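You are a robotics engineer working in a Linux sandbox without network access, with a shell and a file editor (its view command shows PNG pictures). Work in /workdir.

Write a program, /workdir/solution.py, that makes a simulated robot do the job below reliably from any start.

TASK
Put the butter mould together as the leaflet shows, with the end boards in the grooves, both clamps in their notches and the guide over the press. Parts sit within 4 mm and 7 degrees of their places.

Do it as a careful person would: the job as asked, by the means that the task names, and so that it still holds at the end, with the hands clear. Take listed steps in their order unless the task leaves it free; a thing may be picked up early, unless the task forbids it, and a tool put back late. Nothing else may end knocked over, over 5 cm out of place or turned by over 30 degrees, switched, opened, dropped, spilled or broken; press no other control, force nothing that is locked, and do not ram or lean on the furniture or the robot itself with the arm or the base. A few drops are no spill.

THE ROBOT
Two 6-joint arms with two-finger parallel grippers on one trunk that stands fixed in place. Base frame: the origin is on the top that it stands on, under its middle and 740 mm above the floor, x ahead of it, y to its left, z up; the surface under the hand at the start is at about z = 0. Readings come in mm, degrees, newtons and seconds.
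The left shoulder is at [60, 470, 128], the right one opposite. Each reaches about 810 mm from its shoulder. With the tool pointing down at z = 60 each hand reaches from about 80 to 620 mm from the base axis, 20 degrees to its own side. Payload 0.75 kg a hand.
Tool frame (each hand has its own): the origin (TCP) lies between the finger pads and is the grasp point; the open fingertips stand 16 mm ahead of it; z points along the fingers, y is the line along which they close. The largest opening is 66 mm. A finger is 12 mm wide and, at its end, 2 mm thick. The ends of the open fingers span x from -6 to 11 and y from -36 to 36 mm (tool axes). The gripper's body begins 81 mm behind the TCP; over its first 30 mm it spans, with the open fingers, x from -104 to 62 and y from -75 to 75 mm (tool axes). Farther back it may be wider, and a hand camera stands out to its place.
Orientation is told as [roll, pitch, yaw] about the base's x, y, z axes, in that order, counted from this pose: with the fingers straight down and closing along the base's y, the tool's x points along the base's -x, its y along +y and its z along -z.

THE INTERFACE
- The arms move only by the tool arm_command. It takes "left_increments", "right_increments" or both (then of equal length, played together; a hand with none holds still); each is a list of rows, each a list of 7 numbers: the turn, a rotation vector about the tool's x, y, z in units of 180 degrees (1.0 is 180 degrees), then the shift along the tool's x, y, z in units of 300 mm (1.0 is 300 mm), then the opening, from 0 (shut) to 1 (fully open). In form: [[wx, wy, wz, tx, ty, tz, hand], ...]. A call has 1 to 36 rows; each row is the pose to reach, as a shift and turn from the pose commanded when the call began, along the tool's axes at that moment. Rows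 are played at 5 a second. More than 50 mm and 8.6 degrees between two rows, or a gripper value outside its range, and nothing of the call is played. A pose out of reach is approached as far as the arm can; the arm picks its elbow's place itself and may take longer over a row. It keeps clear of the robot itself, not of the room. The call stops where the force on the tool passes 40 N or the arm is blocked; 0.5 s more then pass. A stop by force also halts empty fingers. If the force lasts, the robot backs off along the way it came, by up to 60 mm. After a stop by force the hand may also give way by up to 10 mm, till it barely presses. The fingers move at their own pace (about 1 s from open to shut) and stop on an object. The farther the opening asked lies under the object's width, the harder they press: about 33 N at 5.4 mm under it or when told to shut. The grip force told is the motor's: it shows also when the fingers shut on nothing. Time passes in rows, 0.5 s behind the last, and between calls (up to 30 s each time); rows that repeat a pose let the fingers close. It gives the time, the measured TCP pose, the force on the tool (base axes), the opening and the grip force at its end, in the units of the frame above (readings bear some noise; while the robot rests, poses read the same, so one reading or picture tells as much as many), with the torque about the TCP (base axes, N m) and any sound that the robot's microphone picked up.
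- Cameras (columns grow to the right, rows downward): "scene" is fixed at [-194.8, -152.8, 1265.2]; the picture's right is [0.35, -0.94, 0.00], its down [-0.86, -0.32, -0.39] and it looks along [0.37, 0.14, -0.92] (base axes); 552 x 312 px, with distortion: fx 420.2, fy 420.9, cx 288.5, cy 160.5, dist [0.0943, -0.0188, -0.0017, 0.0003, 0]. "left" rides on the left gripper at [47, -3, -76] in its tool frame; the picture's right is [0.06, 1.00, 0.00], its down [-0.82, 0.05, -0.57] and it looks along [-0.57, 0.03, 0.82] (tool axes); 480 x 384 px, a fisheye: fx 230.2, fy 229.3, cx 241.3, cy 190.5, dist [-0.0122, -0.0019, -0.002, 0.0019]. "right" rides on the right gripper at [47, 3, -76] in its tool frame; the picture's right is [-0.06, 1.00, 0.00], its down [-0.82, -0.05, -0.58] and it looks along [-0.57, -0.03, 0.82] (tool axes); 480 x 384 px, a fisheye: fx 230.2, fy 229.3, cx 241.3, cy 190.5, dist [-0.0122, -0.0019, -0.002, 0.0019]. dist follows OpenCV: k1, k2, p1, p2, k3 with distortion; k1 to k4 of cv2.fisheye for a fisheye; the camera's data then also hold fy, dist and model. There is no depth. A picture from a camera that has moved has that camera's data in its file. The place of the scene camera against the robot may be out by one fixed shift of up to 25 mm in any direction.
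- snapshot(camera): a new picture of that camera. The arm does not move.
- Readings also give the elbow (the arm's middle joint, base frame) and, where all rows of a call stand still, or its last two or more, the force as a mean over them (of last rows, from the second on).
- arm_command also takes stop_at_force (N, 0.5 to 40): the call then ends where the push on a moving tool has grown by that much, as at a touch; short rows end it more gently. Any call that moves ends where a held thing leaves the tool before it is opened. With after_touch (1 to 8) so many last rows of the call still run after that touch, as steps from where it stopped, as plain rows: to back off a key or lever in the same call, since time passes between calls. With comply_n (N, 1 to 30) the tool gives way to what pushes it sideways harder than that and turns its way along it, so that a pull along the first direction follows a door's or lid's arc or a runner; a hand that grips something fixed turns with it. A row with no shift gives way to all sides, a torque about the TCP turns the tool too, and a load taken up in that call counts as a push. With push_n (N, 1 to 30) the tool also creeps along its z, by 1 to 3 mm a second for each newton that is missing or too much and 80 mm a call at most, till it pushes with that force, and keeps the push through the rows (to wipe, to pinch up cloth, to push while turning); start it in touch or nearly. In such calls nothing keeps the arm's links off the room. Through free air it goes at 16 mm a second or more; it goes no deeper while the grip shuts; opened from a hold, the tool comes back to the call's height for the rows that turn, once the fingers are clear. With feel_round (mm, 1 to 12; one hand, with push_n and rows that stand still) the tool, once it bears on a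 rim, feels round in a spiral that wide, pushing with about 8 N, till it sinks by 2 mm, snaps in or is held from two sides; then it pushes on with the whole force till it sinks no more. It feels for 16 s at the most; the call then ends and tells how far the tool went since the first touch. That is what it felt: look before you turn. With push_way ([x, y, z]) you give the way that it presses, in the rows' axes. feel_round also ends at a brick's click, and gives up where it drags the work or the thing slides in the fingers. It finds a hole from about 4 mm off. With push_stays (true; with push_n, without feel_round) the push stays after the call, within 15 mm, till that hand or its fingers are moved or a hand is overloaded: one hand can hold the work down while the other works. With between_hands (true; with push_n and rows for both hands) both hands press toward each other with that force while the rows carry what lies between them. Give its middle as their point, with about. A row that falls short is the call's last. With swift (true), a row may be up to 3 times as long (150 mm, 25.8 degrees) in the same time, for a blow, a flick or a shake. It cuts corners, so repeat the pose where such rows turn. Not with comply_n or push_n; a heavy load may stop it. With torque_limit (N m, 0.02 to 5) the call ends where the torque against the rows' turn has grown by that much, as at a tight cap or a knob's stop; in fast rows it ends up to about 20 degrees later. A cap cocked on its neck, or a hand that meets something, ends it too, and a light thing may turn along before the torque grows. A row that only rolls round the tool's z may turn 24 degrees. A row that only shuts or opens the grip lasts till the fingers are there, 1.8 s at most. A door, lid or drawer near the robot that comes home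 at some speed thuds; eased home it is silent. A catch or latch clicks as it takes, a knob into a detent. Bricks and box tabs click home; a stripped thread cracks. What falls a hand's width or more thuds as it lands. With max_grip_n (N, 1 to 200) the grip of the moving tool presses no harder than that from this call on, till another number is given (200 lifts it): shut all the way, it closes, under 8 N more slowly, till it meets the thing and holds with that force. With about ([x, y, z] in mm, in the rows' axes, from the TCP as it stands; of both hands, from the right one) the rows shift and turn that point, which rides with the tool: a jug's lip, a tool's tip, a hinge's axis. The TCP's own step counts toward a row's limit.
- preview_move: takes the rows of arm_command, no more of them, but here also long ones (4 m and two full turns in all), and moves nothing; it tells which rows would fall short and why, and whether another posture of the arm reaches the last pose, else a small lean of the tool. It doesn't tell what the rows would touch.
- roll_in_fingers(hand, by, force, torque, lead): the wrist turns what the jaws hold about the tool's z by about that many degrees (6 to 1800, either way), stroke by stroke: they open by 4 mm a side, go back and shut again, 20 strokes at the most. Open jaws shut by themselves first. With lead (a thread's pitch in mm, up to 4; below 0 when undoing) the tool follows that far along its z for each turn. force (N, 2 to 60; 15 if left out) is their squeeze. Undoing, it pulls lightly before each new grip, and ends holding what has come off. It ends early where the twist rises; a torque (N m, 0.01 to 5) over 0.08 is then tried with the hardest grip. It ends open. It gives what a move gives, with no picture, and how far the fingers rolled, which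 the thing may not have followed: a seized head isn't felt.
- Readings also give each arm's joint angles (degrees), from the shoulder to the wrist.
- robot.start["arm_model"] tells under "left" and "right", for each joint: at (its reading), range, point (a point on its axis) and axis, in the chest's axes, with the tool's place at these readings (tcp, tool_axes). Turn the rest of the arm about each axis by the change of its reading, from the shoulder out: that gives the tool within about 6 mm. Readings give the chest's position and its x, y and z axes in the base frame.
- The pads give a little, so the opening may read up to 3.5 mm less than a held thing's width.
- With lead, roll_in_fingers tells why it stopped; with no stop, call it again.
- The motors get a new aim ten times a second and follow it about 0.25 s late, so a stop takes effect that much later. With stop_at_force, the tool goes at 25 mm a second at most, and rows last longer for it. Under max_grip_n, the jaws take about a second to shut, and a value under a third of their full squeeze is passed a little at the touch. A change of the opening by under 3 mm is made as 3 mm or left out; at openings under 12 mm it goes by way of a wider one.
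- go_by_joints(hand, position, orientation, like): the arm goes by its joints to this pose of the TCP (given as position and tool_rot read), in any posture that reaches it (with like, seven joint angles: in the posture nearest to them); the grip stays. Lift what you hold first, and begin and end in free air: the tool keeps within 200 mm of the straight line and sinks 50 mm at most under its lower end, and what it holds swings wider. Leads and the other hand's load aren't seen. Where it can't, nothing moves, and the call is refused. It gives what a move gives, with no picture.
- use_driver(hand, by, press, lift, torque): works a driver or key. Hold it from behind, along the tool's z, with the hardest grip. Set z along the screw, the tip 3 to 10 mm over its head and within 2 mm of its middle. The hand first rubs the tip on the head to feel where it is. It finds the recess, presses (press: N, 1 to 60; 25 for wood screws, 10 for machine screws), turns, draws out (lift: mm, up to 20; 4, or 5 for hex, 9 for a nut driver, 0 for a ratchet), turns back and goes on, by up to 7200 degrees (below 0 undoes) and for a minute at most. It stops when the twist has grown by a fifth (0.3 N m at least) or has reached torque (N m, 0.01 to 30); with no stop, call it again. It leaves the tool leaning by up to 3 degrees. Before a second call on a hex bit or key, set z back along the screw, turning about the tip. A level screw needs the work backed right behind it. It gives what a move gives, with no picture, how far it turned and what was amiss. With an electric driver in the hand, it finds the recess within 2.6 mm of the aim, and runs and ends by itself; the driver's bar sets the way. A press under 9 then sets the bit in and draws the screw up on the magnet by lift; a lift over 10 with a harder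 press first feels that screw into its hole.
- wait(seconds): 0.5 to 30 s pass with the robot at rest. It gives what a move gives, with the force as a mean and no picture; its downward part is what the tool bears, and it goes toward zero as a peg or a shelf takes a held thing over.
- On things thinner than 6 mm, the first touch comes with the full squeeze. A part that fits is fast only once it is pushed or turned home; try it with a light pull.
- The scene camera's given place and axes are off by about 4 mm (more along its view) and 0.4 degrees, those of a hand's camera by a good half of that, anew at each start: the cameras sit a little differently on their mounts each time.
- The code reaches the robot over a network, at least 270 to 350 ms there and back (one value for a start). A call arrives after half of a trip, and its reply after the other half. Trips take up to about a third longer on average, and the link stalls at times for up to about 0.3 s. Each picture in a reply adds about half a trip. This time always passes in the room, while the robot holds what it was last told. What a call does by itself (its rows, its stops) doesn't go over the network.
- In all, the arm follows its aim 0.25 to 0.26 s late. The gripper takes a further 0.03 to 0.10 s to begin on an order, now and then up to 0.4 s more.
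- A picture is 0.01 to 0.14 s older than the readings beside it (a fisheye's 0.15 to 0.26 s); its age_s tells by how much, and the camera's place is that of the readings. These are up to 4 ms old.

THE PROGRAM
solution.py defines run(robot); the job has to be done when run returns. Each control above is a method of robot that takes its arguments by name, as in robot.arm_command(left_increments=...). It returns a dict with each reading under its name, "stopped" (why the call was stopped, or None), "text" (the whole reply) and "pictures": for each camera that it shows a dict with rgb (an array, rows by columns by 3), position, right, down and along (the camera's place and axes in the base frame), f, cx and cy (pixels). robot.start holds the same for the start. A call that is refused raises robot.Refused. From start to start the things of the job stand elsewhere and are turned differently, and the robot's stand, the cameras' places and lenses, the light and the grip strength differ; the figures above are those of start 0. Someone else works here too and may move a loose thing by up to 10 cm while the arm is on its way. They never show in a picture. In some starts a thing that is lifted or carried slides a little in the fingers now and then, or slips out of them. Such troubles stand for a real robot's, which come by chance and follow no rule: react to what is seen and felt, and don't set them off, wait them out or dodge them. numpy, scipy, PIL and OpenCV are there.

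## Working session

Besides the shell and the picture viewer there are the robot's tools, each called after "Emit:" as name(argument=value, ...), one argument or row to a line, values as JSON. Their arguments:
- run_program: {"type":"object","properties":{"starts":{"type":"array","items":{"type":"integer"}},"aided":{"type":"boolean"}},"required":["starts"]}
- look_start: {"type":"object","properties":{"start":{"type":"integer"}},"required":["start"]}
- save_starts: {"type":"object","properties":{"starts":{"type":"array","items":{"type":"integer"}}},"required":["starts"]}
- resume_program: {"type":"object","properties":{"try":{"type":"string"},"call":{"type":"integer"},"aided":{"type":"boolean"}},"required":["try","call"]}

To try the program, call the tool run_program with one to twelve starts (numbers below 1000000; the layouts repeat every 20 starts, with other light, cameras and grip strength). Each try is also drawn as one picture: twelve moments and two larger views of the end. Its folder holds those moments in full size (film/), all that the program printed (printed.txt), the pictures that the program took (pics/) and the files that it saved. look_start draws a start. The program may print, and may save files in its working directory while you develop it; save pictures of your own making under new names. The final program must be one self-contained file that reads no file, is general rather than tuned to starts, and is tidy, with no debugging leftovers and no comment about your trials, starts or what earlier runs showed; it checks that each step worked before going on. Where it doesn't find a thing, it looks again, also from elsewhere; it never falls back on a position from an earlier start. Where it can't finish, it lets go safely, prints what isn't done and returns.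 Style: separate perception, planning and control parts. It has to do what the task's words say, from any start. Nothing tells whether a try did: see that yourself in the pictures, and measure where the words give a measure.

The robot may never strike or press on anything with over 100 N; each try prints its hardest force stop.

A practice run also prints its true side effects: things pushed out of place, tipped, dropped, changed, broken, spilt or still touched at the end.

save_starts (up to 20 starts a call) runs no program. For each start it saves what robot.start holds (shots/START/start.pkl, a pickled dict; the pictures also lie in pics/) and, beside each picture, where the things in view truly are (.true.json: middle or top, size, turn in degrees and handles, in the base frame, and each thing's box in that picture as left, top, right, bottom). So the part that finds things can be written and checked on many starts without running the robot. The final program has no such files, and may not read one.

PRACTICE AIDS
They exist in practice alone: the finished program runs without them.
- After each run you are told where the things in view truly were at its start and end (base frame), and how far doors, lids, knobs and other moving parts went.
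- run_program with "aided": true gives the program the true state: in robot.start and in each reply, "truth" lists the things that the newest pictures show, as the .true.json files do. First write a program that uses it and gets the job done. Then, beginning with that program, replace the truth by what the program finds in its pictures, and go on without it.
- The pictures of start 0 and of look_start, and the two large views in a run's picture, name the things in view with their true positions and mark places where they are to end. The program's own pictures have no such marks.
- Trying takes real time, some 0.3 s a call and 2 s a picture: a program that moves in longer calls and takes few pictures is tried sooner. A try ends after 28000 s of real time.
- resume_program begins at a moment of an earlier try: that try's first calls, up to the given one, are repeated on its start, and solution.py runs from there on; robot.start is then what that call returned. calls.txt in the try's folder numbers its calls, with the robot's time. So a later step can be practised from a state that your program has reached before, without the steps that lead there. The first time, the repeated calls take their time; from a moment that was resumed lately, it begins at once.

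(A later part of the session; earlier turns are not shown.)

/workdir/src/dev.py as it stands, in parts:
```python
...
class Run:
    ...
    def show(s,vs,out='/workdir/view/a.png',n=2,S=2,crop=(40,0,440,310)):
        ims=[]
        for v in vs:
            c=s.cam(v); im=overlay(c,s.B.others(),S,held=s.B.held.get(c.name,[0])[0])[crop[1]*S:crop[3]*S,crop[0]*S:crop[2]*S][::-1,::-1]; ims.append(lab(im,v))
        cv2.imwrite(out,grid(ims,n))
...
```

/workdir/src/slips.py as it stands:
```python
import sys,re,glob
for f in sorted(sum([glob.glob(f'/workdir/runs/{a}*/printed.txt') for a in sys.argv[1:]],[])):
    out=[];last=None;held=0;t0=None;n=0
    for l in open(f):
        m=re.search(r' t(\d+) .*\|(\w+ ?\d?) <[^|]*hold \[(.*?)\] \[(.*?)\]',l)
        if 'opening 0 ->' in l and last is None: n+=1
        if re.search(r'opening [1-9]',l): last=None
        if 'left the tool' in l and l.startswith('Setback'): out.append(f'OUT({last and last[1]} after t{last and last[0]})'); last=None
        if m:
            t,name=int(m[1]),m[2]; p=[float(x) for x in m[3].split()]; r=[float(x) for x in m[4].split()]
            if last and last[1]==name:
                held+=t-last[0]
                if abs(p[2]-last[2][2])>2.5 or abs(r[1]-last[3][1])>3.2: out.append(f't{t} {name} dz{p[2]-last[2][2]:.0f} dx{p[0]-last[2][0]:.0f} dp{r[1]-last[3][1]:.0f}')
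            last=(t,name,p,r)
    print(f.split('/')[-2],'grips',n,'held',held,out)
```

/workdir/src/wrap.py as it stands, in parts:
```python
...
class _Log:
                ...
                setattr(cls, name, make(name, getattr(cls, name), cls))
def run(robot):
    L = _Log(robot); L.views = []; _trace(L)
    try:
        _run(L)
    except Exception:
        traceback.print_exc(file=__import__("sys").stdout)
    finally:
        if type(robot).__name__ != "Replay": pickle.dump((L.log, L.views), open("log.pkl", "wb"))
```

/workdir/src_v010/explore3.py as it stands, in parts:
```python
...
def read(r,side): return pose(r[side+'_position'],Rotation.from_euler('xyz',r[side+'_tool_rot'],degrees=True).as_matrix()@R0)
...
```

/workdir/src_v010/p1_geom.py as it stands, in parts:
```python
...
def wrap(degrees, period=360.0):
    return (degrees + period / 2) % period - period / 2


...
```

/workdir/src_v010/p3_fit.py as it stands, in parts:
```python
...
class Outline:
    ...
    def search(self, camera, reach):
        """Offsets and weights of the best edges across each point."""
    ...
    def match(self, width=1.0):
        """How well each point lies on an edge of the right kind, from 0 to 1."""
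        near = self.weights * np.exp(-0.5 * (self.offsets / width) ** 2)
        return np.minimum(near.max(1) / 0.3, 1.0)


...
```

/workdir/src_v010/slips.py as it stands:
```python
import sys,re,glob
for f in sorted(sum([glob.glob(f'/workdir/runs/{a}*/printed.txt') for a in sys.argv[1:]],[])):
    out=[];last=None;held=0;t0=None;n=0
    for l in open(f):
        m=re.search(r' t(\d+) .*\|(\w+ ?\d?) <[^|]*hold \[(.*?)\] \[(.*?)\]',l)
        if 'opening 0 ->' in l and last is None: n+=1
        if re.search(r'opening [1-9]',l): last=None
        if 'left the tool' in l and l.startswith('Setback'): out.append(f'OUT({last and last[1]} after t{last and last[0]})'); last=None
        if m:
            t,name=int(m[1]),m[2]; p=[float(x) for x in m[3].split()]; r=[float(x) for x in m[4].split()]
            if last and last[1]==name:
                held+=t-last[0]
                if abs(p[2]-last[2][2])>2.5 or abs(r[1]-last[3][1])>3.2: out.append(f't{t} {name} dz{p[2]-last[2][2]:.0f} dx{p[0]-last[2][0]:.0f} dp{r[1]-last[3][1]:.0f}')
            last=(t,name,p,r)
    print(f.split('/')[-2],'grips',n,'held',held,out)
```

Emit:
run_program(
  starts=[59,41,55,43],
  aided=true,
)

```text
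start 59: the program ran to its end; ended at 691 s after 303 calls; force stops 0; side effects: none; picture: runs/011_start59/film.png
truly, at the start (base frame, mm): butter mould base middle [199.0, -1.0, 22.0], turned -51.0 degrees; long mould side middle [290.0, 160.0, 48.0], turned 180.0 degrees; mould end board middle [245.0, -175.0, 44.0], turned -90.0 degrees; mould clamp middle [492.0, -219.0, 30.0], turned 170.0 degrees; long mould side middle [290.0, 235.0, 48.0], turned 0.0 degrees; mould end board middle [245.0, -240.0, 44.0], turned -90.0 degrees; mould clamp middle [151.0, -237.0, 19.0], turned -22.0 degrees; butter press middle [455.0, 180.0, 61.0], turned -86.0 degrees; press guide middle [429.0, -105.0, 25.0], turned -104.0 degrees; butter mould board middle [345.0, -5.0, 12.0], turned -90.0 degrees; butter mould leaflet middle [658.0, 36.0, 133.0], turned -87.0 degrees
truly, at the end (base frame, mm): butter mould base middle [250.0, -10.0, 23.0], turned -82.0 degrees; long mould side middle [291.0, -4.0, 63.0], turned 99.0 degrees; mould end board middle [258.0, -71.0, 68.0], turned -82.0 degrees; mould clamp middle [238.0, 65.0, 91.0], turned 98.0 degrees; long mould side middle [208.0, -17.0, 63.0], turned -82.0 degrees; mould end board middle [240.0, 49.0, 68.0], turned 98.0 degrees; mould clamp middle [261.0, -87.0, 91.0], turned -81.0 degrees; butter press middle [250.0, -11.0, 85.0], turned -82.0 degrees; press guide middle [250.0, -12.0, 102.0], turned -82.0 degrees
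-0.2 -0.2] F[1.8 3.5 3.3] w46.8
    #287 r n3T at[250.9 -10.2 149.1] miss[ 0.2  0.3 -0.9][-0.1 -0.2  0.1] F[0.5 2.4 3.3] w46.8
    #288 r n3T at[250.8 -10.5 143.7] miss[ 0.1  0.1 -1.1][-0.1 -0.2  0. ] F[0.3 3.8 2.7] w46.8
   -- sink (30.0,)  True off [-0.2  0.  26.4] ends [-0.2 -0.  26.5] [-0.2  0.1 26.2]
  #289 v85 t659 r 1.4s d[ 0.4  0.1 -0.1] PRESS  |base <None> [-0.8 -0.4  0.3] 0.4/0 |guide <8:0.84 6:0.85> [-0.9  0.5 -0.4] 0.5/0 hold [ 1.9 -0.1 29. ] [ -0.2  -1.8 179.7]
   -- pass_gate (35.0,) [0. 0.] True off [-0.6  0.  26.3] ends [-0.6 -0.1 26.2] [-0.6  0.1 26.4]
    #290 r n1 at[251.  -10.2 139. ] miss[ 0.5  0.4 -1.3][-0.1 -0.   0.1] F[1.5 3.8 3.1] w46.8
  #291 v86 t663 r 1.1s d[ 0.  -0.1  0.3] PRESS  |base <None> [-0.8 -0.4  0.3] 0.4/0 |guide <8:0.84 7:0.88> [-0.   0.7 -0.7] 0.5/0 hold [ 1.9 -0.1 29. ] [ -0.2  -1.8 179.7]
    #292 r n1 at[251.1 -10.5 137.3] miss[ 0.6 -0.1 -0.5][-0.1  0.1  0.1] F[2.1 3.3 3.4] w46.8
  #293 v87 t666 r 1.8s d[-0.1  0.2 -0.3] PRESS  |base <None> [-0.8 -0.4  0.3] 0.4/0 |guide <7:0.84 6:0.87> [-0.1  0.6  0.1] 0.8/0 hold [ 1.9 -0.1 28.9] [ -0.1  -2.1 179.6]
   -- line_up (12.0,)  None off [-0.3  0.  19.8] ends [-0.3 -0.1 19.4] [-0.3  0.1 20.1]
    #294 r n3T at[250.2 -10.8 127.7] miss[-0.3 -0.3 -4.3][-0.4 -0.   0. ] F[3.  8.1 2.9] w46.8
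    #295 r n3T at[250.1 -10.9 122.8] miss[-0.3 -0.4  0.2][-0.2 -0.1 -0.3] F[1.2 2.9 3. ] w46.8
   -- sink (7.0,)  True off [0.3 0.4 5.6] ends [0.3 0.7 5.7] [0.3 0.1 5.5]
  #296 v88 t672 r 1.3s d[ 0.1 -0.2  0.1]   |base <None> [-0.9 -0.4  0.3] 0.4/0 |guide <5:0.81 4:0.85> [-0.8  0.9 -0.1] 0.5/0 hold [ 1.9 -0.1 29. ] [  0.   -2.  179.7]
   -- pass_gate (12.0,) [0. 0.] True off [0.2 0.7 5.6] ends [0.2 1.  5.8] [0.2 0.4 5.4]
    #297 r n3T at[250.9 -11.3 118.2] miss[ 0.5 -0.8 -0.1][-0.2 -0.3 -0.2] F[0.6 3.6 3.2] w46.8
   -- sink (3.5,)  True off [-0.5  1.   0.9] ends [-0.5  1.3  1.2] [-0.5  0.8  0.6]
   -- descend (2.5,)  True off [-0.5  1.   0.9] ends [-0.5  1.3  1.2] [-0.5  0.8  0.6]
    #299 opening 58 -> 58.0 f0.0 at[250.9 -11.4 117. ]
    #300 r n7 at[250.8 -13.5 165.8] miss[-0.1 -2.   0.8][-0.1  0.   0.1] F[-0.8 -1.  -4.2] w58.0
    #301 r n2 at[250.5 -14.3 179.6] miss[-0.3 -0.8 -1.2][-0.1  0.1 -0. ] F[-0.2  0.7 -4.9] w65.9
  #302 v89 t682 r 1.0s d[-0.2  0.3  0.1]   |base <None> [-0.7 -0.7 -0.2] 0.4/0
guide: True 18:0.89 12:0.88 0.9 mm and 0.3 degrees from its seat
    #303 r n23 at[ 317.7 -448.4  242.5] miss[-2.3  1.6  4.5][ 1.  -1.5 -0. ] F[5.3 0.4 4.6] w65.9
The mould is put together.

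start 41: the program ran to its end; ended at 648 s after 289 calls; force stops 0; side effects: none; picture: runs/011_start41/film.png
truly, at the start (base frame, mm): butter mould base middle [249.0, 5.0, 23.0], turned -86.0 degrees; long mould side middle [249.0, 170.0, 48.0], turned -176.0 degrees; mould end board middle [225.0, -167.0, 44.0], turned -86.0 degrees; mould clamp middle [330.0, -293.0, 19.0], turned -86.0 degrees; long mould side middle [244.0, 245.0, 48.0], turned 4.0 degrees; mould end board middle [229.0, -232.0, 44.0], turned -86.0 degrees; mould clamp middle [423.0, -231.0, 25.0], turned 12.0 degrees; butter press middle [285.0, 337.0, 55.0], turned 76.0 degrees; press guide middle [410.0, -43.0, 25.0], turned -105.0 degrees; butter mould board middle [314.0, 9.0, 12.0], turned -86.0 degrees; butter mould leaflet middle [631.0, -93.0, 133.0], turned -91.0 degrees
truly, at the end (base frame, mm): butter mould base middle [246.0, -4.0, 23.0], turned -77.0 degrees; long mould side middle [286.0, 5.0, 63.0], turned 104.0 degrees; mould end board middle [259.0, -64.0, 68.0], turned -77.0 degrees; mould clamp middle [227.0, 70.0, 91.0], turned 103.0 degrees; long mould side middle [204.0, -15.0, 63.0], turned -77.0 degrees; mould end board middle [231.0, 54.0, 68.0], turned 104.0 degrees; mould clamp middle [263.0, -81.0, 91.0], turned -76.0 degrees; butter press middle [245.0, -4.0, 85.0], turned -76.0 degrees; press guide middle [246.0, -4.0, 102.0], turned -77.0 degrees
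 0.  44.5]
    #273 r n3T at[247.7 -10.9 153.9] miss[-1.1 -0.8 -4.7][-0.3  0.2  0.1] F[-0.9 -2.6  1. ] w46.4
    #274 r n3T at[248.  -10.4 145.1] miss[-0.7 -0.4 -3.7][-0.4  0.3  0.1] F[0.9 1.2 3.6] w46.4
   -- sink (30.0,)  True off [ 0.9  0.4 26.3] ends [ 0.9  0.2 26. ] [ 0.9  0.5 26.7]
  #275 v85 t616 r 1.1s d[-0.1 -0.2 -0.3] PRESS  |base <None> [-0.7 -0.8 -0.3] 0.6/0 |guide <8:0.85 7:0.86> [ 0.1 -0.1 -0.3] 1.5/2 hold [ 1.   0.1 31.1] [  -0.3   -7.4 -165.5]
   -- pass_gate (35.0,) [0. 0.] True off [ 1.4  0.6 25.9] ends [ 1.4  0.4 25. ] [ 1.4  0.7 26.9]
  #276 v86 t616 r 0.8s d[ 0.  -0.1 -0.3] PRESS  |base <None> [-0.8 -0.8 -0.3] 0.6/0 |guide <9:0.86 7:0.86> [ 0.1 -0.2 -0.7] 1.7/2 hold [ 1.   0.1 31.1] [  -0.4   -7.6 -165.5]
    #277 r n2 at[248.7 -12.  133.8] miss[ 0.1 -2.2 -5.5][-0.6  0.3  0.1] F[-0.2  0.9  1.4] w46.4
    #278 r n2 at[248.6 -11.6 132.5] miss[ 0.  -1.8 -1.4][-0.4  0.3 -0. ] F[-0.1 -2.7  1.6] w46.4
    #279 r n1 at[248.1 -10.1 131.8] miss[-0.5 -0.3 -2.1][-0.3 -0.1 -0.1] F[-2.1 -4.6  0.3] w46.4
  #280 v87 t623 r 2.0s d[0.1 0.2 0.4]   |base <None> [-0.9 -0.9 -0.3] 0.6/0 |guide <8:0.84 6:0.84> [-0.3 -0.4  0.1] 0.4/0 hold [ 1.  0. 31.] [  -0.5   -7.4 -165.5]
   -- line_up (12.0,)  None off [ 0.2 -0.1 13.3] ends [ 0.2 -0.1 13.6] [ 0.2 -0.1 13.1]
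    #281 r n3T at[249.6  -9.8 128.1] miss[1.1 0.3 1. ][0. 0. 0.] F[-0.3  1.6  3.3] w46.4
    #282 r n3T at[249.1  -9.8 122.7] miss[ 0.6  0.2 -0.6][-0.   0.1 -0. ] F[0.3 1.5 2.7] w46.4
   -- sink (7.0,)  True off [-0.6 -0.1  3.9] ends [-0.6 -0.1  3.8] [-0.6 -0.1  4. ]
  #283 v88 t630 r 1.7s d[-0.  -0.2 -0.2]   |base <None> [-1.  -0.9 -0.2] 0.6/0 |guide <4:0.84 2:0.82> [-0.5 -0.5 -0.7] 0.5/1 hold [ 0.9  0.1 31.2] [  -0.1   -7.2 -165.4]
   -- pass_gate (12.0,) [0. 0.] True off [-0.8  0.2  3.5] ends [-0.8  0.2  3.6] [-0.8  0.1  3.3]
   -- sink (3.5,)  True off [-0.8  0.2  3.5] ends [-0.8  0.2  3.6] [-0.8  0.1  3.3]
   -- descend (2.5,)  True off [-0.8  0.2  3.5] ends [-0.8  0.2  3.6] [-0.8  0.1  3.3]
    #285 opening 57 -> 57.3 f0.0 at[248.9 -10.9 121.3]
    #286 r n7 at[249.2 -10.3 166.7] miss[ 0.4  0.6 -2.6][-0.  0.  0.] F[ 1.1  2.3 -4.7] w57.3
    #287 r n2 at[249.1  -9.9 183.6] miss[-0.1  0.3  1.9][ 0.1 -0.  -0.1] F[ 0.9  0.8 -5. ] w65.9
  #288 v89 t639 r 0.9s d[ 0.2 -0.   0.6]   |base <None> [-0.6 -0.9 -0.4] 0.6/0
guide: True 19:0.91 16:0.92 1.0 mm and 0.3 degrees from its seat
    #289 r n22 at[ 317.8 -449.5  241.6] miss[-2.2  0.5  3.6][ 1.  -1.1  0.2] F[6.1 1.4 1.8] w65.9
The mould is put together.

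start 55: the program ran to its end; ended at 718 s after 328 calls; force stops 0; side effects: none; picture: runs/011_start55/film.png
truly, at the start (base frame, mm): butter mould base middle [227.0, 9.0, 22.0], turned 7.0 degrees; long mould side middle [290.0, 160.0, 48.0], turned 180.0 degrees; mould end board middle [245.0, -175.0, 44.0], turned -90.0 degrees; mould clamp middle [309.0, -315.0, 19.0], turned 78.0 degrees; long mould side middle [290.0, 235.0, 48.0], turned 0.0 degrees; mould end board middle [245.0, -240.0, 44.0], turned -90.0 degrees; mould clamp middle [159.0, -178.0, 19.0], turned 162.0 degrees; butter press middle [437.0, 276.0, 60.0], turned 88.0 degrees; press guide middle [452.0, -39.0, 25.0], turned 16.0 degrees; butter mould board middle [345.0, -5.0, 12.0], turned -90.0 degrees; butter mould leaflet middle [639.0, 28.0, 133.0], turned -86.0 degrees
truly, at the end (base frame, mm): butter mould base middle [275.0, 11.0, 23.0], turned 7.0 degrees; long mould side middle [269.0, 53.0, 63.0], turned -173.0 degrees; mould end board middle [214.0, 4.0, 68.0], turned 7.0 degrees; mould clamp middle [351.0, 20.0, 91.0], turned -174.0 degrees; long mould side middle [279.0, -31.0, 63.0], turned 7.0 degrees; mould end board middle [334.0, 18.0, 68.0], turned -173.0 degrees; mould clamp middle [198.0, 2.0, 91.0], turned -173.0 degrees; butter press middle [273.0, 12.0, 85.0], turned 7.0 degrees; press guide middle [273.0, 11.0, 102.0], turned 7.0 degrees
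.7 -0.4 27.7] ends [ 0.7 -0.4 27.7] [ 0.7 -0.4 27.7]
    #310 r n2 at[280.7  11.4 140. ] miss[ 0.4  0.  -0.4][-0.1 -0.  -0.1] F[1.8 5.7 3.6] w46.5
  #311 v97 t679 r 1.4s d[ 0.1 -0.2  0.1] PRESS  |base <-5:0.85 -13:0.84> [-0.3 -0.8 -1. ] 0.6/0 |guide <1:0.77 -2:0.75> [ 0.7  0.4 -0.1] 0.6/0 hold [-1.6  0.5 30.2] [ -0.7  -5.4 -15. ]
    #312 r n1 at[280.3  11.  138.7] miss[-0.1  0.   1. ][ 0.   0.  -0.2] F[-1.2  0.1  0.9] w46.5
  #313 v98 t683 r 1.7s d[ 0.  -0.1  0.2] PRESS  |base <6:0.84 6:0.84> [-0.  -1.5 -1.2] 0.7/0 |guide <-1:0.75 -2:0.76> [ 0.2  0.1 -0.3] 0.5/0 hold [-1.6  0.5 30.2] [ -0.5  -5.6 -14.9]
   -- line_up (12.0,)  None off [ 0.2  0.1 21.9] ends [ 0.2  0.6 22.1] [ 0.2 -0.4 21.6]
    #314 r n3T at[280.7  10.8 136.4] miss[0.2 0.2 2.5][-0.1  0.1  0. ] F[0.  2.6 3.5] w46.5
    #315 r n3T at[281.   11.  134.8] miss[0.5 0.3 3.4][-0.1  0.1  0.1] F[0.  1.  3.5] w46.5
    #316 r n3T at[281.   11.  133.4] miss[0.5 0.3 3.6][-0.1  0.1  0.1] F[0.2 1.2 3.7] w46.5
    #317 r n3T at[281.1  10.8 130.6] miss[0.6 0.1 2.2][-0.1  0.1  0.1] F[-0.3  1.9  2.8] w46.5
    #318 r n3T at[280.7  10.5 126.8] miss[ 0.2 -0.3  1.2][-0.1  0.1  0.1] F[-0.2 -2.6  0.8] w46.5
    #319 r n3T at[280.8  11.1 125.4] miss[0.3 0.2 3.6][0.  0.1 0.1] F[0.2 0.8 3. ] w46.5
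    #320 r n2T at[280.8  11.  124.9] miss[0.3 0.1 3.4][-0.1  0.1  0.1] F[-0.8 -1.5  2.4] w46.5
   -- sink (7.0,)  True off [ 0.1 -0.3  7.9] ends [ 0.1 -0.3  8. ] [ 0.1 -0.2  7.9]
  #321 v99 t698 r 1.8s d[ 0.   0.1 -0.3]   |base <3:0.84 3:0.86> [ 0.5 -1.2 -1.3] 0.7/0 |guide <4:0.81 1:0.81> [ 0.6  0.3 -0.6] 0.4/1 hold [-1.6  0.4 30.3] [ -0.4  -5.7 -14.9]
   -- pass_gate (12.0,) [0. 0.] True off [-0.4 -0.1  7.7] ends [-0.4 -0.1  8. ] [-0.4 -0.2  7.4]
    #322 r n3T at[281.   11.4 119.5] miss[ 0.3  0.  -0.1][ 0.   0.1 -0. ] F[2.  3.8 2.6] w46.5
   -- sink (3.5,)  True off [-0.  -0.2  2.6] ends [-0.  -0.2  2.6] [-0.  -0.3  2.6]
   -- descend (2.5,)  True off [-0.  -0.2  2.6] ends [-0.  -0.2  2.6] [-0.  -0.3  2.6]
    #324 opening 58 -> 57.3 f0.0 at[280.3  10.4 120. ]
    #325 r n7 at[279.7   9.2 171.4] miss[-0.6 -1.2  3.4][-0.  0. -0.] F[-1.7 -1.9 -4.4] w57.3
    #326 r n2 at[279.9   9.5 189.8] miss[0.2 0.3 3.5][ 0.4 -0.2  0. ] F[-2.2 -7.1 -4.9] w66.0
  #327 v100 t709 r 1.3s d[-0.1  0.   0.6]   |base <14:0.85 12:0.85> [ 0.4 -0.9 -1.2] 0.8/0
guide: True 27:0.89 21:0.88 3.2 mm and 0.6 degrees from its seat
    #328 r n23 at[ 315.5 -448.7  238.3] miss[-4.5  1.3  0.3][ 0.9 -0.9  0.1] F[5.3 0.6 3.4] w66.0
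The mould is put together.

start 43: the program ran to its end; ended at 627 s after 284 calls; force stops 0; side effects: none; picture: runs/011_start43/film.png
truly, at the start (base frame, mm): butter mould base middle [217.0, 11.0, 22.0], turned 90.0 degrees; long mould side middle [295.0, 159.0, 48.0], turned 178.0 degrees; mould end board middle [241.0, -175.0, 44.0], turned -92.0 degrees; mould clamp middle [405.0, -196.0, 30.0], turned 117.0 degrees; long mould side middle [297.0, 234.0, 48.0], turned -2.0 degrees; mould end board middle [240.0, -240.0, 44.0], turned -92.0 degrees; mould clamp middle [403.0, -307.0, 19.0], turned -91.0 degrees; butter press middle [463.0, 200.0, 61.0], turned 93.0 degrees; press guide middle [440.0, 22.0, 25.0], turned 43.0 degrees; butter mould board middle [346.0, -7.0, 12.0], turned -92.0 degrees; butter mould leaflet middle [654.0, 20.0, 133.0], turned -96.0 degrees
truly, at the end (base frame, mm): butter mould base middle [248.0, -19.0, 23.0], turned 91.0 degrees; long mould side middle [290.0, -18.0, 63.0], turned 91.0 degrees; mould end board middle [249.0, -79.0, 68.0], turned -89.0 degrees; mould clamp middle [246.0, 58.0, 91.0], turned -89.0 degrees; long mould side middle [206.0, -19.0, 63.0], turned -89.0 degrees; mould end board middle [247.0, 42.0, 68.0], turned 91.0 degrees; mould clamp middle [249.0, -96.0, 91.0], turned -89.0 degrees; butter press middle [247.0, -18.0, 85.0], turned 91.0 degrees; press guide middle [248.0, -18.0, 102.0], turned 91.0 degrees
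 [-0.1 -0.1 43.8]
    #268 l n3T at[248.1 -18.1 158.1] miss[-0.3 -0.4  0.1][ 0.2  0.2 -0. ] F[-0.5 -2.9  4.2] w46.8
    #269 l n3T at[248.  -17.5 150.7] miss[-0.3  0.3 -2.4][0.5 0.3 0. ] F[ 1.1 -2.4  2.7] w46.8
    #270 l n2T at[248.  -17.4 144.3] miss[-0.2  0.3 -2.5][0.5 0.3 0. ] F[ 1.2 -4.1  3. ] w46.8
   -- sink (30.0,)  True off [ 0.4 -0.6 25. ] ends [ 0.4 -0.7 24.7] [ 0.4 -0.6 25.3]
  #271 v84 t596 l 1.7s d[-0.   0.1 -0.3]   |base <None> [ 0.1  1.6 -0.5] 0.9/0 |guide <9:0.86 6:0.85> [-0.   2.2 -0.7] 1.3/1 hold [ 1.4  0.2 31.7] [  1.1  -6.2 179.8]
   -- pass_gate (35.0,) [0. 0.] True off [ 0.7 -0.6 24.7] ends [ 0.7 -0.6 24.5] [ 0.7 -0.6 25. ]
  #272 v85 t596 l 1.4s d[-0.   0.2 -0.5] PRESS  |base <None> [ 0.2  1.7 -0.5] 0.9/0 |guide <9:0.88 7:0.88> [-0.   1.4 -0.2] 1.6/2 hold [ 1.5  0.2 31.7] [  1.   -6.4 179.7]
    #273 l n2 at[248.1 -16.9 137.4] miss[-0.4  0.5 -2.3][ 0.3  0.2 -0. ] F[  6.4 -17.9   2.2] w46.8
  #274 v86 t601 l 1.5s d[0.1 0.  0.6]   |base <None> [ 0.2  1.6 -0.6] 0.9/0 |guide <8:0.87 5:0.86> [-0.7  1.5 -0.7] 1.1/1 hold [ 1.5  0.2 31.6] [  1.   -6.4 179.7]
   -- line_up (12.0,)  None off [ 0.6 -0.8 18.9] ends [ 0.6 -0.7 18.7] [ 0.6 -0.8 19.1]
    #275 l n3T at[248.2 -17.3 132.6] miss[-0.4  0.2 -0.4][ 0.   0.1 -0.1] F[ 2.  -3.4  4. ] w46.8
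    #276 l n3T at[248.5 -17.6 128.6] miss[-0.1 -0.1  1. ][ 0.   0.1 -0. ] F[ 0.3 -0.8  3.7] w46.8
    #277 l n3T at[248.1 -17.5 123.9] miss[-0.3 -0.   0.3][ 0.   0.1 -0. ] F[ 1.5 -3.7  4. ] w46.8
   -- sink (7.0,)  True off [ 0.4 -0.   4.8] ends [0.4 0.  4.7] [ 0.4 -0.1  4.9]
  #278 v87 t609 l 1.1s d[ 0.2 -0.4 -0.3]   |base <None> [ 0.1  1.5 -0.6] 0.9/0 |guide <7:0.89 5:0.89> [-0.6  1.3 -0.2] 0.9/1 hold [ 1.4  0.3 31.7] [  1.2  -6.3 179.7]
   -- pass_gate (12.0,) [0. 0.] True off [-0.1  0.3  4.4] ends [-0.1  0.3  4.4] [-0.1  0.3  4.4]
   -- sink (3.5,)  True off [-0.1  0.3  4.4] ends [-0.1  0.3  4.4] [-0.1  0.3  4.4]
   -- descend (2.5,)  True off [-0.1  0.3  4.4] ends [-0.1  0.3  4.4] [-0.1  0.3  4.4]
    #280 opening 58 -> 58.0 f0.0 at[248.5 -18.  123.2]
    #281 l n7 at[248.6 -17.8 169.6] miss[ 0.1  0.2 -1.6][ 0.  -0.1  0.2] F[-5.  14.6 -4.5] w58.0
    #282 l n2 at[247.9 -17.1 183.3] miss[-0.6  0.6 -1.3][0.5 0.3 0.1] F[-4.6 14.7 -5.9] w66.0
  #283 v88 t617 l 1.3s d[0.  0.  0.6]   |base <None> [ 0.   1.4 -0.3] 0.8/0
guide: True 14:0.88 8:0.89 2.4 mm and 0.2 degrees from its seat
    #284 l n27 at[316.8 449.3 240.8] miss[-3.2 -0.7  2.8][-1.2 -1.3 -0.1] F[ 6.4 -0.6  4. ] w66.0
The mould is put together.
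```

```bash
cd /workdir; cat > src/stats.py <<'E'
import sys,re,glob,os
for d in sorted(sum([glob.glob(f'/workdir/runs/{a}*') for a in sys.argv[1:]],[])):
    f=d+('/trace.txt' if os.path.exists(d+'/trace.txt') else '/printed.txt'); out=''; t=0
    for l in open(f):
        if m:=re.match(r"== fit_part \['(\w)",l): out+=' '+m[1].upper()
        elif m:=re.search(r'pass_gate \((\d+).*\] (True|False)',l): out+='+' if m[2]=='True' else f'-{m[1]}'
        elif m:=re.match(r'== (find_again|shift_base|set_aside|straighten|hand_over|search|review)',l): out+=f' <{m[1]}>'
        elif l.startswith(('Setback','Traceback','Not in','The ')): out+=' !!'+l.strip()[:70]+'!!'
        elif m:=re.match(r'(\w)[\w ]+: (\w+) .* ([\d.]+) mm and ([\d.]+) deg',l): out+=f'({m[3]},{m[4]}{"" if m[2]=="True" else m[2]})'
        if m:=re.search(r' t(\d+) ',l): t=m[1]
    print(d.split('/')[-1],t,out)
E
python3 src/stats.py 011; sed -i "s#/printed.txt') for a#/*[de].txt') for a#" src/slips.py; python3 src/slips.py 011; python3 - <<'E'
s=open('/workdir/src/wrap.py').read()
s=s.replace('''def run(robot):
    L = _Log(robot)''','''import builtins, sys
_out = open("trace.txt", "w") if "/workdir/src" not in sys.path else sys.stdout
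def print(*a, **k):
    k.pop("flush", 0); builtins.print(*a, file=_out, flush=True)
    if isinstance(a[0], str) and a[0].startswith(("Setback", "The ", "Not in")): builtins.print(*a)
def run(robot):
    L = _Log(robot)''').replace('''traceback.print_exc(file=__import__("sys").stdout)''','''traceback.print_exc(file=sys.stdout); print(traceback.format_exc())''')
open('/workdir/src/wrap.py','w').write(s)
E
grep -h "^side\|^end\|^clamp\|^press\|^guide" runs/011_start55/printed.txt; sed -n '/shift_base/,/fit_part/p' runs/011_start59/printed.txt | cut -c1-200
```

```text
011_start41 639  <shift_base> S+(0.3,0.1) S+(0.5,0.4) E+(1.0,0.4)(7.3,4.2)(0.8,1.0) E+(1.0,0.2)(2.1,1.9)(1.6,1.1) C++(1.1,0.7) C++(1.5,0.3) P+(2.5,0.8False) G++(1.0,0.3) !!The mould is put together.!!
011_start43 617  <shift_base> S+(0.3,0.1) S+(0.7,0.1) E+(1.0,0.7)(1.4,0.8)(0.8,0.9) E+(0.9,0.6)(1.3,0.4False)(1.4,1.1) C++(1.6,0.6) C++(1.5,0.5) P+(1.8,0.9False) G++(2.4,0.2) !!The mould is put together.!!
011_start55 709  <shift_base> S+(0.7,0.2) S+(1.5,0.5) E+(1.6,1.3)(0.4,0.3)(1.3,0.2) E+(1.0,1.0)(0.4,0.1)(1.0,0.2) C++(1.2,0.3) C+-8-8 !!Setback: the right arm can't reach there!! C++(0.4,0.6) P+(1.9,0.3) G++(3.2,0.6) !!The mould is put together.!!
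011_start59 682  <shift_base> <shift_base> S+(0.3,0.1) S+(0.6,0.1) E+(1.1,0.2)(1.7,0.8)(1.1,1.0) E+(1.0,0.2)(1.1,0.1)(0.9,0.7) C++(0.9,0.3) C++(1.1,0.1) P+(0.7,1.1False) G++(0.9,0.3) !!The mould is put together.!!
011_start41 grips 9 held 294 []
011_start43 grips 9 held 283 ['t537 press dz-1 dx-0 dp-4']
011_start55 grips 10 held 352 ['t428 clamp 2 dz0 dx-6 dp-6', 't449 clamp 2 dz-1 dx5 dp5', 't465 clamp 2 dz-1 dx2 dp13', 't478 clamp 2 dz3 dx2 dp4']
011_start59 grips 10 held 277 []
side 1: True 19:0.89 13:0.89 16:0.91 -15:0.21 -48:0.05 0.7 mm and 0.2 degrees from its seat
side 2: True 24:0.91 18:0.93 15:0.93 -17:0.31 -26:0.46 1.5 mm and 0.5 degrees from its seat
side 1: True 25:0.72 18:0.71 17:0.72 -23:0.13 -21:0.11 1.6 mm and 1.3 degrees from its seat
side 2: True 25:0.87 19:0.87 18:0.88 -18:0.24 -10:0.33 0.4 mm and 0.3 degrees from its seat
end 1: True 25:0.97 21:0.96 1.3 mm and 0.2 degrees from its seat
side 1: True 30:0.82 26:0.84 25:0.83 -18:0.20 -30:0.22 1.0 mm and 1.0 degrees from its seat
side 2: True 30:0.84 22:0.83 25:0.84 -11:0.30 -10:0.21 0.4 mm and 0.1 degrees from its seat
end 2: True 30:0.99 24:0.97 1.0 mm and 0.2 degrees from its seat
clamp 1: True 21:0.80 18:0.81 1.2 mm and 0.3 degrees from its seat
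clamp 2: True 35:0.88 29:0.87 0.4 mm and 0.6 degrees from its seat
press: True 20:0.63 11:0.57 1.9 mm and 0.3 degrees from its seat
guide: True 27:0.89 21:0.88 3.2 mm and 0.6 degrees from its seat
== shift_base []
== take ['base']
    #11 l n3 at[172.9 -61.5  71.3] miss[-0.1  0.5 -1.8][ 0.1  0.  -0. ] F[ 1.4 -4.   3.1] w29.9
  #12 v3 t42 l 0.4s d[-0.5 -0.3  0. ]   |base <20:0.95 18:0.95> [-0.3 -0.1 -0. ] 5.3/5
    #13 l n6 at[172.5 -62.7  41.5] miss[-0.6 -0.6  0.9][-0.2  0.1 -0.1] F[ 1.6 -2.   3.7] w29.9
    #14 opening 0 -> 18.0 f33.5 at[173.6 -62.5  41. ]
    #15 l n6 at[176.7 -59.2  47.4] miss[ 0.6  3.  -6.6][ 0.7 -0.1  0. ] F[-3.3 14.4 -5.6] w18.0
    #16 l n11T at[176.1 -60.3  50.2] miss[-9.7  0.4 -3.8][0.8 0.8 3.4] F[-6.   9.  -3.1] w19.1
    #17 l n14T at[177.2 -62.2  53.1] miss[-19.4  -4.6  -0.9][0.4 1.1 3.3] F[-9.7 11.3 -4.2] w22.0
    #18 l n4T at[173.9 -63.4  45.2] miss[-2.6 -1.4  1.2][-0.   0.5  2.5] F[-1.  -4.3  2.6] w20.9
    #20 opening 30 -> 29.2 f0.0 at[173.2 -63.6  46.7]
    #21 l n7 at[172.5 -63.9  96.7] miss[-0.7 -0.3  2. ][-0.1  0.2 -0.2] F[-0.1 -2.2 -4.3] w29.2
    #22 l n31 at[319.9 450.9 242.8] miss[-0.1  0.9  4.8][-1.4 -1.1  0.1] F[ 5.2 -0.1  3.1] w65.9
    #23 r n19 at[231.9 -47.7 204.6] miss[-1.9  1.2 -9. ][-1.4 -0.3  0.3] F[-3.1 -9.4 -4.6] w65.9
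  #24 v4 t77 r 0.9s d[-0.5 -0.1  0. ]   |base <-37:0.22 -38:0.20 2:0.95> [-0.6  0.7  0.3] 5.2/5
== move_base []
    #25 r n19 at[ 319.3 -451.1  243.2] miss[-0.7 -1.1  5.2][ 1.4 -1.  -0.5] F[6.7 1.7 2.6] w65.9
    #26 l n30 at[161.3 -61.6  92. ] miss[-5.8 -1.3 -3.6][ 0.8 -1.3 -0.2] F[ 0.4 -2.2  3. ] w65.9
  #27 v5 t91 l 0.4s d[0.  0.1 0.1]   |base <18:0.96 17:0.96> [-0.   0.5  0.2] 5.3/5
== shift_base []
== take ['base']
    #28 l n3 at[168.9 -59.8  73.6] miss[1.2 0.8 0.2][ 0.1 -0.   0.1] F[-0.1 -1.5  3.2] w29.9
  #29 v6 t94 l 0.5s d[-0.2  0.2  0. ]   |base <21:0.96 18:0.96> [-0.   0.6  0.1] 5.4/5
    #30 l n6 at[168.7 -60.4  40.6] miss[ 1.2  0.2 -0.2][0.1 0.1 0.3] F[ 1.  -1.7  2.6] w29.9
    #31 opening 0 -> 18.0 f33.3 at[168.1 -60.4  38.9]
    #32 l n6 at[169.4 -59.7  46.3] miss[-1.3  1.5 -6.5][ 0.4 -0.   0.1] F[-3.7 15.1 -5.6] w18.0
    #33 l n11T at[179.5 -58.8  50.6] miss[-1.1  0.5 -2.1][ 0.4  0.2 -0.3] F[-2.2  9.6 -5.3] w18.0
    #34 l n10T at[190.1 -55.5  46.5] miss[-1.5  0.2 -6.2][ 0.6  0.3 -0.3] F[ 2.1 -6.7 -3. ] w18.0
    #35 l n10T at[200.9 -50.8  44.2] miss[-3.2 -0.1 -8.5][1.  0.3 0.5] F[  1.7 -10.5  -3.4] w18.0
    #36 l n2T at[200.7 -50.9  42.5] miss[ 0.  -0.6 -0.3][0.6 0.1 0.1] F[  3.6 -11.4   6.5] w18.0
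    #38 opening 27 -> 27.0 f0.1 at[200.8 -51.3  44.4]
    #39 l n7 at[200.7 -51.7  94.5] miss[-0.1 -0.4  2.1][-0.1  0.  -0. ] F[ 0.8 -1.5 -4.7] w27.0
    #40 l n31 at[317.6 448.6 241.3] miss[-2.4 -1.4  3.3][-1.5 -1.  -0.5] F[ 6.6 -0.7  4. ] w65.9
    #41 r n19 at[263.4 -46.1 206.7] miss[-3.9  2.6 -6.9][-1.6 -0.5  0.5] F[ -4.1 -10.   -4.4] w65.9
  #42 v7 t131 r 0.6s d[-0.1  0.3  0.4]   |base <11:0.93 9:0.93> [-0.6  0.8  0.3] 0.3/0
== fit_part ['side']
```

```bash
cd /workdir; export OMP_NUM_THREADS=1; grep -n -B22 "^side 2.*7.3 mm" runs/011_start41/printed.txt | cut -c1-250 | tail -24; sed -n "/take \['clamp 2/,/put_down/p" runs/011_start55/printed.txt | sed -n '14,64p' | cut -c1-250
```

```text
110-  #95 v25 t230 r 0.9s d[-0.  -0.   0.1]   |base <8:0.82 -1:0.85> [-0.3 -1.  -0.4] 0.6/0 |end 1 <2:0.82 -1:0.82> [ 0.1 -0.5 -0.1] 0.8/1 hold [-7.5  0.  51.1] [ 0.1 -6.   0.2]
111-   -- line_up (65.0,)  None off [ 0.9  0.1 73.8] ends [ 0.9  0.1 73.6] [ 0.9  0.1 73.9]
112-    #96 r n3T at[255.2 -70.9 153.4] miss[-0.4  0.4 -1.1][ 0. -0. -0.] F[-0.6 -0.6  1.6] w9.0
113-    #97 r n3T at[255.3 -71.  147.2] miss[-0.3  0.3 -1.2][ 0.  -0.   0.1] F[-0.1  1.6  2.6] w9.0
114-    #98 r n3T at[255.9 -70.6 143. ] miss[ 0.2  0.7 -0.2][ 0.  -0.1  0. ] F[ 0.1 -0.7  4.1] w9.0
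115-   -- sink (60.0,)  True off [ 0.4  0.7 57.3] ends [ 0.4  0.6 57.2] [ 0.4  0.7 57.4]
116-  #99 v26 t237 r 0.7s d[-0.2 -0.1 -0.4]   |base <7:0.81 -1:0.85> [-0.3 -1.  -0.3] 0.6/0 |end 1 <1:0.83 -1:0.83> [-0.4 -0.1  0.1] 0.8/1 hold [-7.5  0.  51.1] [ 0.1 -5.9  0.2]
117-   -- pass_gate (65.0,) [0. 0.] True off [ 0.2  0.6 56.9] ends [ 0.2  0.6 56.7] [ 0.2  0.6 57. ]
118-    #100 r n4 at[256.9 -70.6 129.1] miss[1.  0.7 0.5][-0.2 -0.1 -0.2] F[ 1.1 -0.7  3.6] w9.0
119-  #101 v27 t240 r 1.0s d[0.1 0.3 0.2]   |base <-6:0.75 -12:0.80> [-0.3 -1.  -0.3] 0.5/0 |end 1 <1:0.83 -1:0.83> [-0.1 -0.8  0.8] 0.8/1 hold [-7.5  0.  51.1] [ 0.2 -5.9  0.2]
120-    #102 r n4 at[255.9 -71.  112.8] miss[-0.2  0.3 -2.5][0.2 0.1 0.1] F[0.5 3.3 2.7] w9.0
121-  #103 v28 t244 r 1.2s d[ 0.1 -0.2 -0.2]   |base <-3:0.76 -5:0.76 -6:0.76> [-0.4 -0.9 -0.2] 0.4/0 |end 1 <1:0.80 -1:0.80> [-0.  -0.5  0.1] 0.5/0 hold [-7.6  0.  51. ] [ 0.2 -5.8  0.2]
122-    #104 r n3 at[255.6 -71.4 103. ] miss[-0.6 -0.3  1.1][ 0.3 -0.1 -0.1] F[-1.   0.5  2.8] w9.0
123-  #105 v29 t247 r 1.6s d[-0.2  0.1 -0. ]   |base <3:0.79 1:0.79 -2:0.78> [-0.4 -1.  -0.2] 0.3/0 |end 1 <2:0.85 -0:0.85> [ 0.3 -0.6  0.4] 0.5/0 hold [-7.6  0.  51.1] [ 0.2 -5.8  0.2]
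124-    #106 r n3T at[255.5 -71.5  98.9] miss[-0.4 -0.3  0.9][ 0.2 -0.1  0.2] F[0.6 1.9 3.9] w9.0
125-   -- sink (12.0,)  True off [-0.3 -0.1 12.8] ends [-0.3 -0.2 12.7] [-0.3  0.  12.9]
126-   -- descend (11.0,)  True off [-0.3 -0.1 12.8] ends [-0.3 -0.2 12.7] [-0.3  0.  12.9]
127-    #108 opening 29 -> 28.8 f0.1 at[255.2 -71.6  98.9]
128-    #109 r n7 at[253.9 -72.8 146.4] miss[-1.3 -1.3 -0.6][-0.3  0.2  0.1] F[ 0.2  1.8 -4.7] w28.8
129-    #110 r n2 at[254.  -72.4 161.7] miss[0.  0.4 0.3][ 0.3 -0.   0.1] F[ 0.8  1.7 -4.1] w65.9
130-  #111 v30 t258 r 1.0s d[0.2 0.3 0.7]   |base <13:0.84 10:0.84> [-0.5  0.1 -0.2] 0.3/0
131-side 1: True 16:0.78 13:0.77 11:0.79 -24:0.25 -56:0.10 1.0 mm and 0.4 degrees from its seat
132:side 2: True 16:0.75 17:0.85 14:0.82 -16:0.32 -35:0.21 7.3 mm and 4.2 degrees from its seat
    #184 r n3T at[358.5  18.5 145.1] miss[ 0.1  0.2 -4.4][-0.5  0.2  0. ] F[5.  8.2 2.9] w12.9
    #185 r n3T at[358.6  17.9 132.2] miss[ 0.1 -0.4 -7.8][-0.7  0.4 -0.1] F[ 5.3 10.   2.1] w12.9
   -- sink (23.0,)  True off [-0.9  0.3 14.3] ends [-0.9  0.5 15. ] [-0.9  0.2 13.5]
  #186 v57 t416 r 1.0s d[ 0.1  0.2 -0.1] SIDE1  |base <11:0.82 7:0.82> [-0.6  0.3  0.4] 0.2/0 |clamp 2 <-2:0.64 -5:0.64> [-0.6  0.7 -0.3] 0.7/1 hold [-2.9  0.1 45.4] [  0.  -11.9   0.3]
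   -- pass_gate (28.0,) [0. 0.] True off [-0.6  0.1 14.2] ends [-0.6  0.2 14.7] [-0.6 -0.  13.8]
  #187 v58 t416 r 0.7s d[ 0.1 -0.1  0. ] SIDE1  |base <11:0.83 7:0.82> [-0.6  0.2  0.3] 0.4/0 |clamp 2 <-2:0.64 -4:0.64> [-0.6  0.6 -0.3] 0.7/1 hold [-2.8  0.2 45.4] [ -0.  -11.9   0.3]
   -- line_up (8.0,)  None off [-0.7 -0.2 14.2] ends [-0.7 -0.3 14.4] [-0.7 -0.1 14. ]
    #188 r n3T at[358.2  18.7 124.1] miss[ 0.2  0.3 -3.1][-0.1 -0.   0.2] F[4.9 7.7 4.5] w12.9
    #189 r n3T at[357.9  19.7 122.3] miss[-0.2  1.3  3.2][ 0.4 -0.4  0.1] F[2.3 4.6 7.9] w12.9
    #190 r n3T at[357.8  18.9 122.1] miss[-0.3  0.5  3.7][ 0.7 -0.4  0. ] F[-6.5 -9.3 -1.3] w12.9
   -- sink (3.0,)  False off [ 1.1 -0.1  4.2] ends [ 1.1 -0.2  3.5] [ 1.1 -0.1  4.9]
  #191 v59 t424 r 0.9s d[ 0.1 -0.  -0.3] CLAMP2  |base <1:0.82 0:0.82> [-0.6  0.1  0.3] 0.4/0 |clamp 2 <-16:0.43 -12:0.54> [ 0.   1.9 -0.7] 0.7/5 hold [-2.8  0.2 45.4] [ -0.  -11.9   0.3]
   -- pass_gate (8.0,) [0. 0.] False off [ 1.6 -0.5  3.9] ends [ 1.6 -0.7  3.2] [ 1.6 -0.2  4.5]
    #192 r n5 at[358.1  17.6 130.7] miss[ 0.2 -1.3 -7.9][-0.3  0.3 -0.3] F[-3.1 -4.1 -5.1] w12.9
  #193 v60 t428 r 1.0s d[-0.2  0.2  0. ] SIDE1  |base <1:0.83 -1:0.86> [-0.6  0.2  0.4] 0.1/0 |clamp 2 <-18:0.40 -10:0.60> [-0.3  5.4 -1.7] 5.8/6 hold [-9.2  0.4 45.7] [ -0.2 -17.6   0.3]
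    #194 r n10 at[357.   11.2 137.1] miss[-1.8  1.   7. ][ 0.5 -0.2  0.5] F[ 9.2 14.6  0.6] w12.9
    #195 r n2 at[357.5  10.6 137.3] miss[-1.2  0.4  2.7][ 0.2 -0.1  0.1] F[-7.9 -8.6 -3.1] w12.9
    #196 r n1 at[357.7  10.6 136.6] miss[-1.1  0.4  1.9][ 0.2 -0.   0.1] F[-5.9 -8.4 -2.4] w12.9
    #197 r n1 at[358.2  10.6 136.4] miss[-0.6  0.4  1.7][ 0.2 -0.   0.1] F[-0.5  0.6  2.6] w12.9
  #198 v61 t438 r 1.7s d[-0.1 -0.3 -0.4] CLAMP2 SIDE1 SIDE2  |base <-23:0.67 -51:0.80 -32:0.80> [-0.6  0.2  0.4] 0.1/0 |clamp 2 <-11:0.53 -12:0.52> [-0.4  5.7 -0.7] 0.2/1 hold [-9.2  0.4 45.7] [ -0.2 -17.6   0.3]
   -- line_up (8.0,)  None off [ 0.3  0.6 17.9] ends [ 0.3  0.6 17.7] [ 0.3  0.6 18.1]
    #199 r n3T at[359.9  10.3 134.6] miss[1.2 0.  3.5][ 0.4 -0.4 -0.1] F[1.3 0.5 4.3] w12.9
    #200 r n3T at[360.1  10.5 131.8] miss[1.3 0.3 2.1][ 0.5 -0.4 -0.1] F[-4.2 -4.   1.6] w12.9
    #201 r n3T at[360.   11.  129.9] miss[1.3 0.8 3.1][ 0.5 -0.5 -0. ] F[-3.9 -4.1  2.5] w12.9
    #202 r n3T at[359.6  10.3 125.7] miss[0.9 0.1 0.7][ 0.2 -0.3 -0.2] F[-3.2 -3.6  0.5] w12.9
    #203 r n3T at[359.9  10.4 122.1] miss[1.2 0.2 1.4][ 0.1 -0.3 -0.1] F[0.8 2.9 4.3] w12.9
   -- sink (3.0,)  True off [ 0.1 -1.5  4. ] ends [ 0.1 -1.4  3.9] [ 0.1 -1.6  4. ]
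  #204 v62 t449 r 0.7s d[-0.2  0.1  0.2] SIDE1  |base <-0:0.81 -1:0.80> [-0.6  0.1  0.4] 0.1/0 |clamp 2 <-12:0.51 -8:0.61> [-0.6  0.7  0.4] 5.3/6 hold [-3.8  0.1 44.3] [ -0.2 -12.3   0.3]
   -- pass_gate (8.0,) [0. 0.] False off [-0.8 -0.7  6. ] ends [-0.5 -0.7  0. ] [-1.1 -0.7 12. ]
    #205 r n5 at[362.5   8.1 138.9] miss[ 2.7 -2.4 -3.3][-0.4 -0.2 -0.5] F[ 1.6  3.  -5.2] w12.9
    #206 r n7 at[361.8  14.2 141.9] miss[ 4.2 -1.1  6.1][ 0.6 -0.4 -0.3] F[ -6.4 -11.2   0. ] w12.9
  #207 v63 t456 r 1.4s d[0.1 0.  0.1] SIDE1  |base <-13:0.79 -15:0.79 -12:0.78> [-0.6  0.4  0. ] 0.8/0 |clamp 2 <-9:0.55 -7:0.59> [-0.1  0.  -0.2] 2.2/3 hold [-2.7  0.1 44.3] [ -0.2 -10.6   0.4]
    #208 r n6 at[360.1  16.7 134.2] miss[ 2.5 -1.5  1.4][ 0.1  0.1 -0.6] F[ -6.4 -12.6  -0.8] w12.9
    #209 r n2 at[359.2  17.8 132.6] miss[ 1.7 -0.4 -0.1][-0.2 -0.1 -0.2] F[-3.8 -9.8  2.1] w12.9
    #210 r n1 at[357.7  18.4 129. ] miss[ 0.2  0.2 -2.1][-0.2 -0.1  0.7] F[ 1.9 -0.1  2.7] w12.9
    #211 r n2 at[357.4  17.  126. ] miss[-0.1 -1.1 -2.8][-0.2 -0.1  0.3] F[ 8.5 10.9  1.8] w12.9
  #212 v64 t465 r 1.5s d[ 0.   0.3 -0.1] BASE SIDE1 SIDE2 END1 END2 CLAMP1  |base <-37:0.53 -61:0.63 -39:0.66> [-0.6  0.4  0. ] 0.8/1 |clamp 2 <-14:0.61 -7:0.78> [-1.   0.6 -0.3] 11.7/12 hold [-0.2  0.1 43.7] [-0.4  2.2  0.4]
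Setback: the right arm can't reach there
    #213 opening 0 -> 12.9 f33.2 at[356.8  17.9 126.6]
== put_down []
== take ['clamp 2']
    #226 r n3 at[ 364.1 -150.4   78. ] miss[1.2 0.7 1.2][ 0.  -0.4 -0. ] F[0.  1.2 3.2] w54.0
  #227 v69 t497 r 0.3s d[-0.1 -0.4 -0. ]   |clamp 2 <10:0.97 8:0.97> [ 0.  -0.1 -0.7] 0.8/0
    #228 r n4 at[ 362.2 -151.2   56.3] miss[-0.7 -0.3  0.5][-0.   0.   0.1] F[0.2 0.1 4.1] w54.0
    #229 opening 0 -> 12.9 f33.0 at[ 361.6 -150.8   55. ]
    #230 r n6 at[ 360.3 -151.6   85.3] miss[-1.3 -0.7 -1.7][0.1 0.2 0.1] F[ 1.3  1.4 -5.8] w12.9
  #231 v70 t505 r 0.3s d[0.  0.4 0.1]   |clamp 2 <2:0.84 -0:0.84> [ 0.7 -0.2 -1.7] 1.7/0 hold [ 3.9  0.  46.3] [ 0.  10.9 -0. ]
    #233 r n49 at[362.   18.  168.7] miss[ 1.6  1.1 -2.6][-0.6 -0.1  0.2] F[11.1 18.2  3.8] w12.9
  #234 v71 t518 r 0.8s d[1.6 0.  0.9] SIDE2  |base <-1:0.83 -1:0.87> [-0.3  0.6 -0.1] 0.3/0 |clamp 2 <-5:0.93 4:0.94> [ 0.9  0.  -0.9] 1.8/2 hold [ 3.7  0.  45.4] [ 0.  12.4 -0.1]
    #235 r n4 at[359.3  17.5 154.9] miss[-0.3 -0.7 -1.3][-0.2 -0.2  0.2] F[10.7 16.4  3.7] w12.9
  #236 v72 t521 r 0.7s d[ 0.1 -0.1 -0.1]   |base <15:0.87 13:0.87> [-0.2  0.4  0.2] 0.4/0 |clamp 2 <8:0.96 6:0.96> [ 0.9  0.2 -0.5] 0.3/0 hold [ 3.6  0.  45.3] [ 0.  12.2 -0.1]
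```

```bash
cd /workdir; export OMP_NUM_THREADS=1; sed -n "/take \['clamp 2/,/put_down/p" runs/011_start55/printed.txt | sed -n '1,13p' | cut -c1-250; cat > /tmp/a.py <<'E'
exec(open('/workdir/src/dev.py').read())
R=Run('011_start55'); R.show([54,58,60,72],S=2,crop=(40,0,440,310))
E
python3 /tmp/a.py
```

```text
== take ['clamp 2']
    #172 r n4 at[ 316.8 -313.    66.4] miss[-0.6  1.8  0.6][ 0.4 -0.1  0.5] F[ 1.4 -0.2  3. ] w53.7
  #173 v53 t387 r 0.2s d[-0.4  0.3 -0.2]   |clamp 2 <9:0.99 8:0.99> [ 0.2 -0.3  0. ] 0.1/0
    #174 r n1 at[ 317.9 -314.9   61.9] miss[ 0.1 -0.1  0.1][ 0.2 -0.1 -0.2] F[0.4 0.9 3.9] w53.7
    #175 r n3 at[ 317.7 -314.1   45.6] miss[-0.1  0.7  0.1][-0.2  0.  -0.1] F[1.  0.6 3.2] w53.7
    #176 opening 0 -> 12.9 f32.7 at[ 317.5 -313.9   45.4]
    #177 r n6 at[ 315.8 -314.3   77.7] miss[-1.7 -0.4  0.3][0.2 0.  0.3] F[ 0.   0.4 -4.9] w12.9
  #178 v54 t396 r 0.2s d[0.3 0.1 0.1]   |clamp 2 <4:0.93 2:0.93> [-0.2 -0.7  0.5] 0.4/1 hold [-3.  -0.  45.4] [  0.1 -12.    0.1]
    #180 r n42 at[360.   18.8 165.3] miss[ 1.7  0.5 -6.5][-1.1  0.1 -0.4] F[10.7 17.9  4. ] w12.9
  #181 v55 t408 r 1.2s d[0.6 0.3 0.7]   |base <15:0.87 12:0.86> [-0.5  0.4  0.4] 0.1/0 |clamp 2 <-2:0.64 -4:0.64> [-0.7  0.7 -0.3] 1.1/1 hold [-2.9  0.1 45.3] [  0.1 -12.    0.2]
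    #182 r n3 at[358.3  18.3 154.4] miss[-0.2  0.1 -2.4][-0.6  0.   0. ] F[10.1 17.2  3.5] w12.9
  #183 v56 t411 r 0.7s d[ 0.1 -0.1  0. ]   |base <17:0.85 14:0.85> [-0.6  0.4  0.4] 0.1/0 |clamp 2 <-1:0.66 -3:0.66> [-0.8  1.   0. ] 0.5/0 hold [-2.9  0.1 45.4] [  0.  -11.9   0.2]
   -- line_up (28.0,)  None off [-0.4  0.2 36.5] ends [-0.4  0.1 37. ] [-0.4  0.3 36. ]
```

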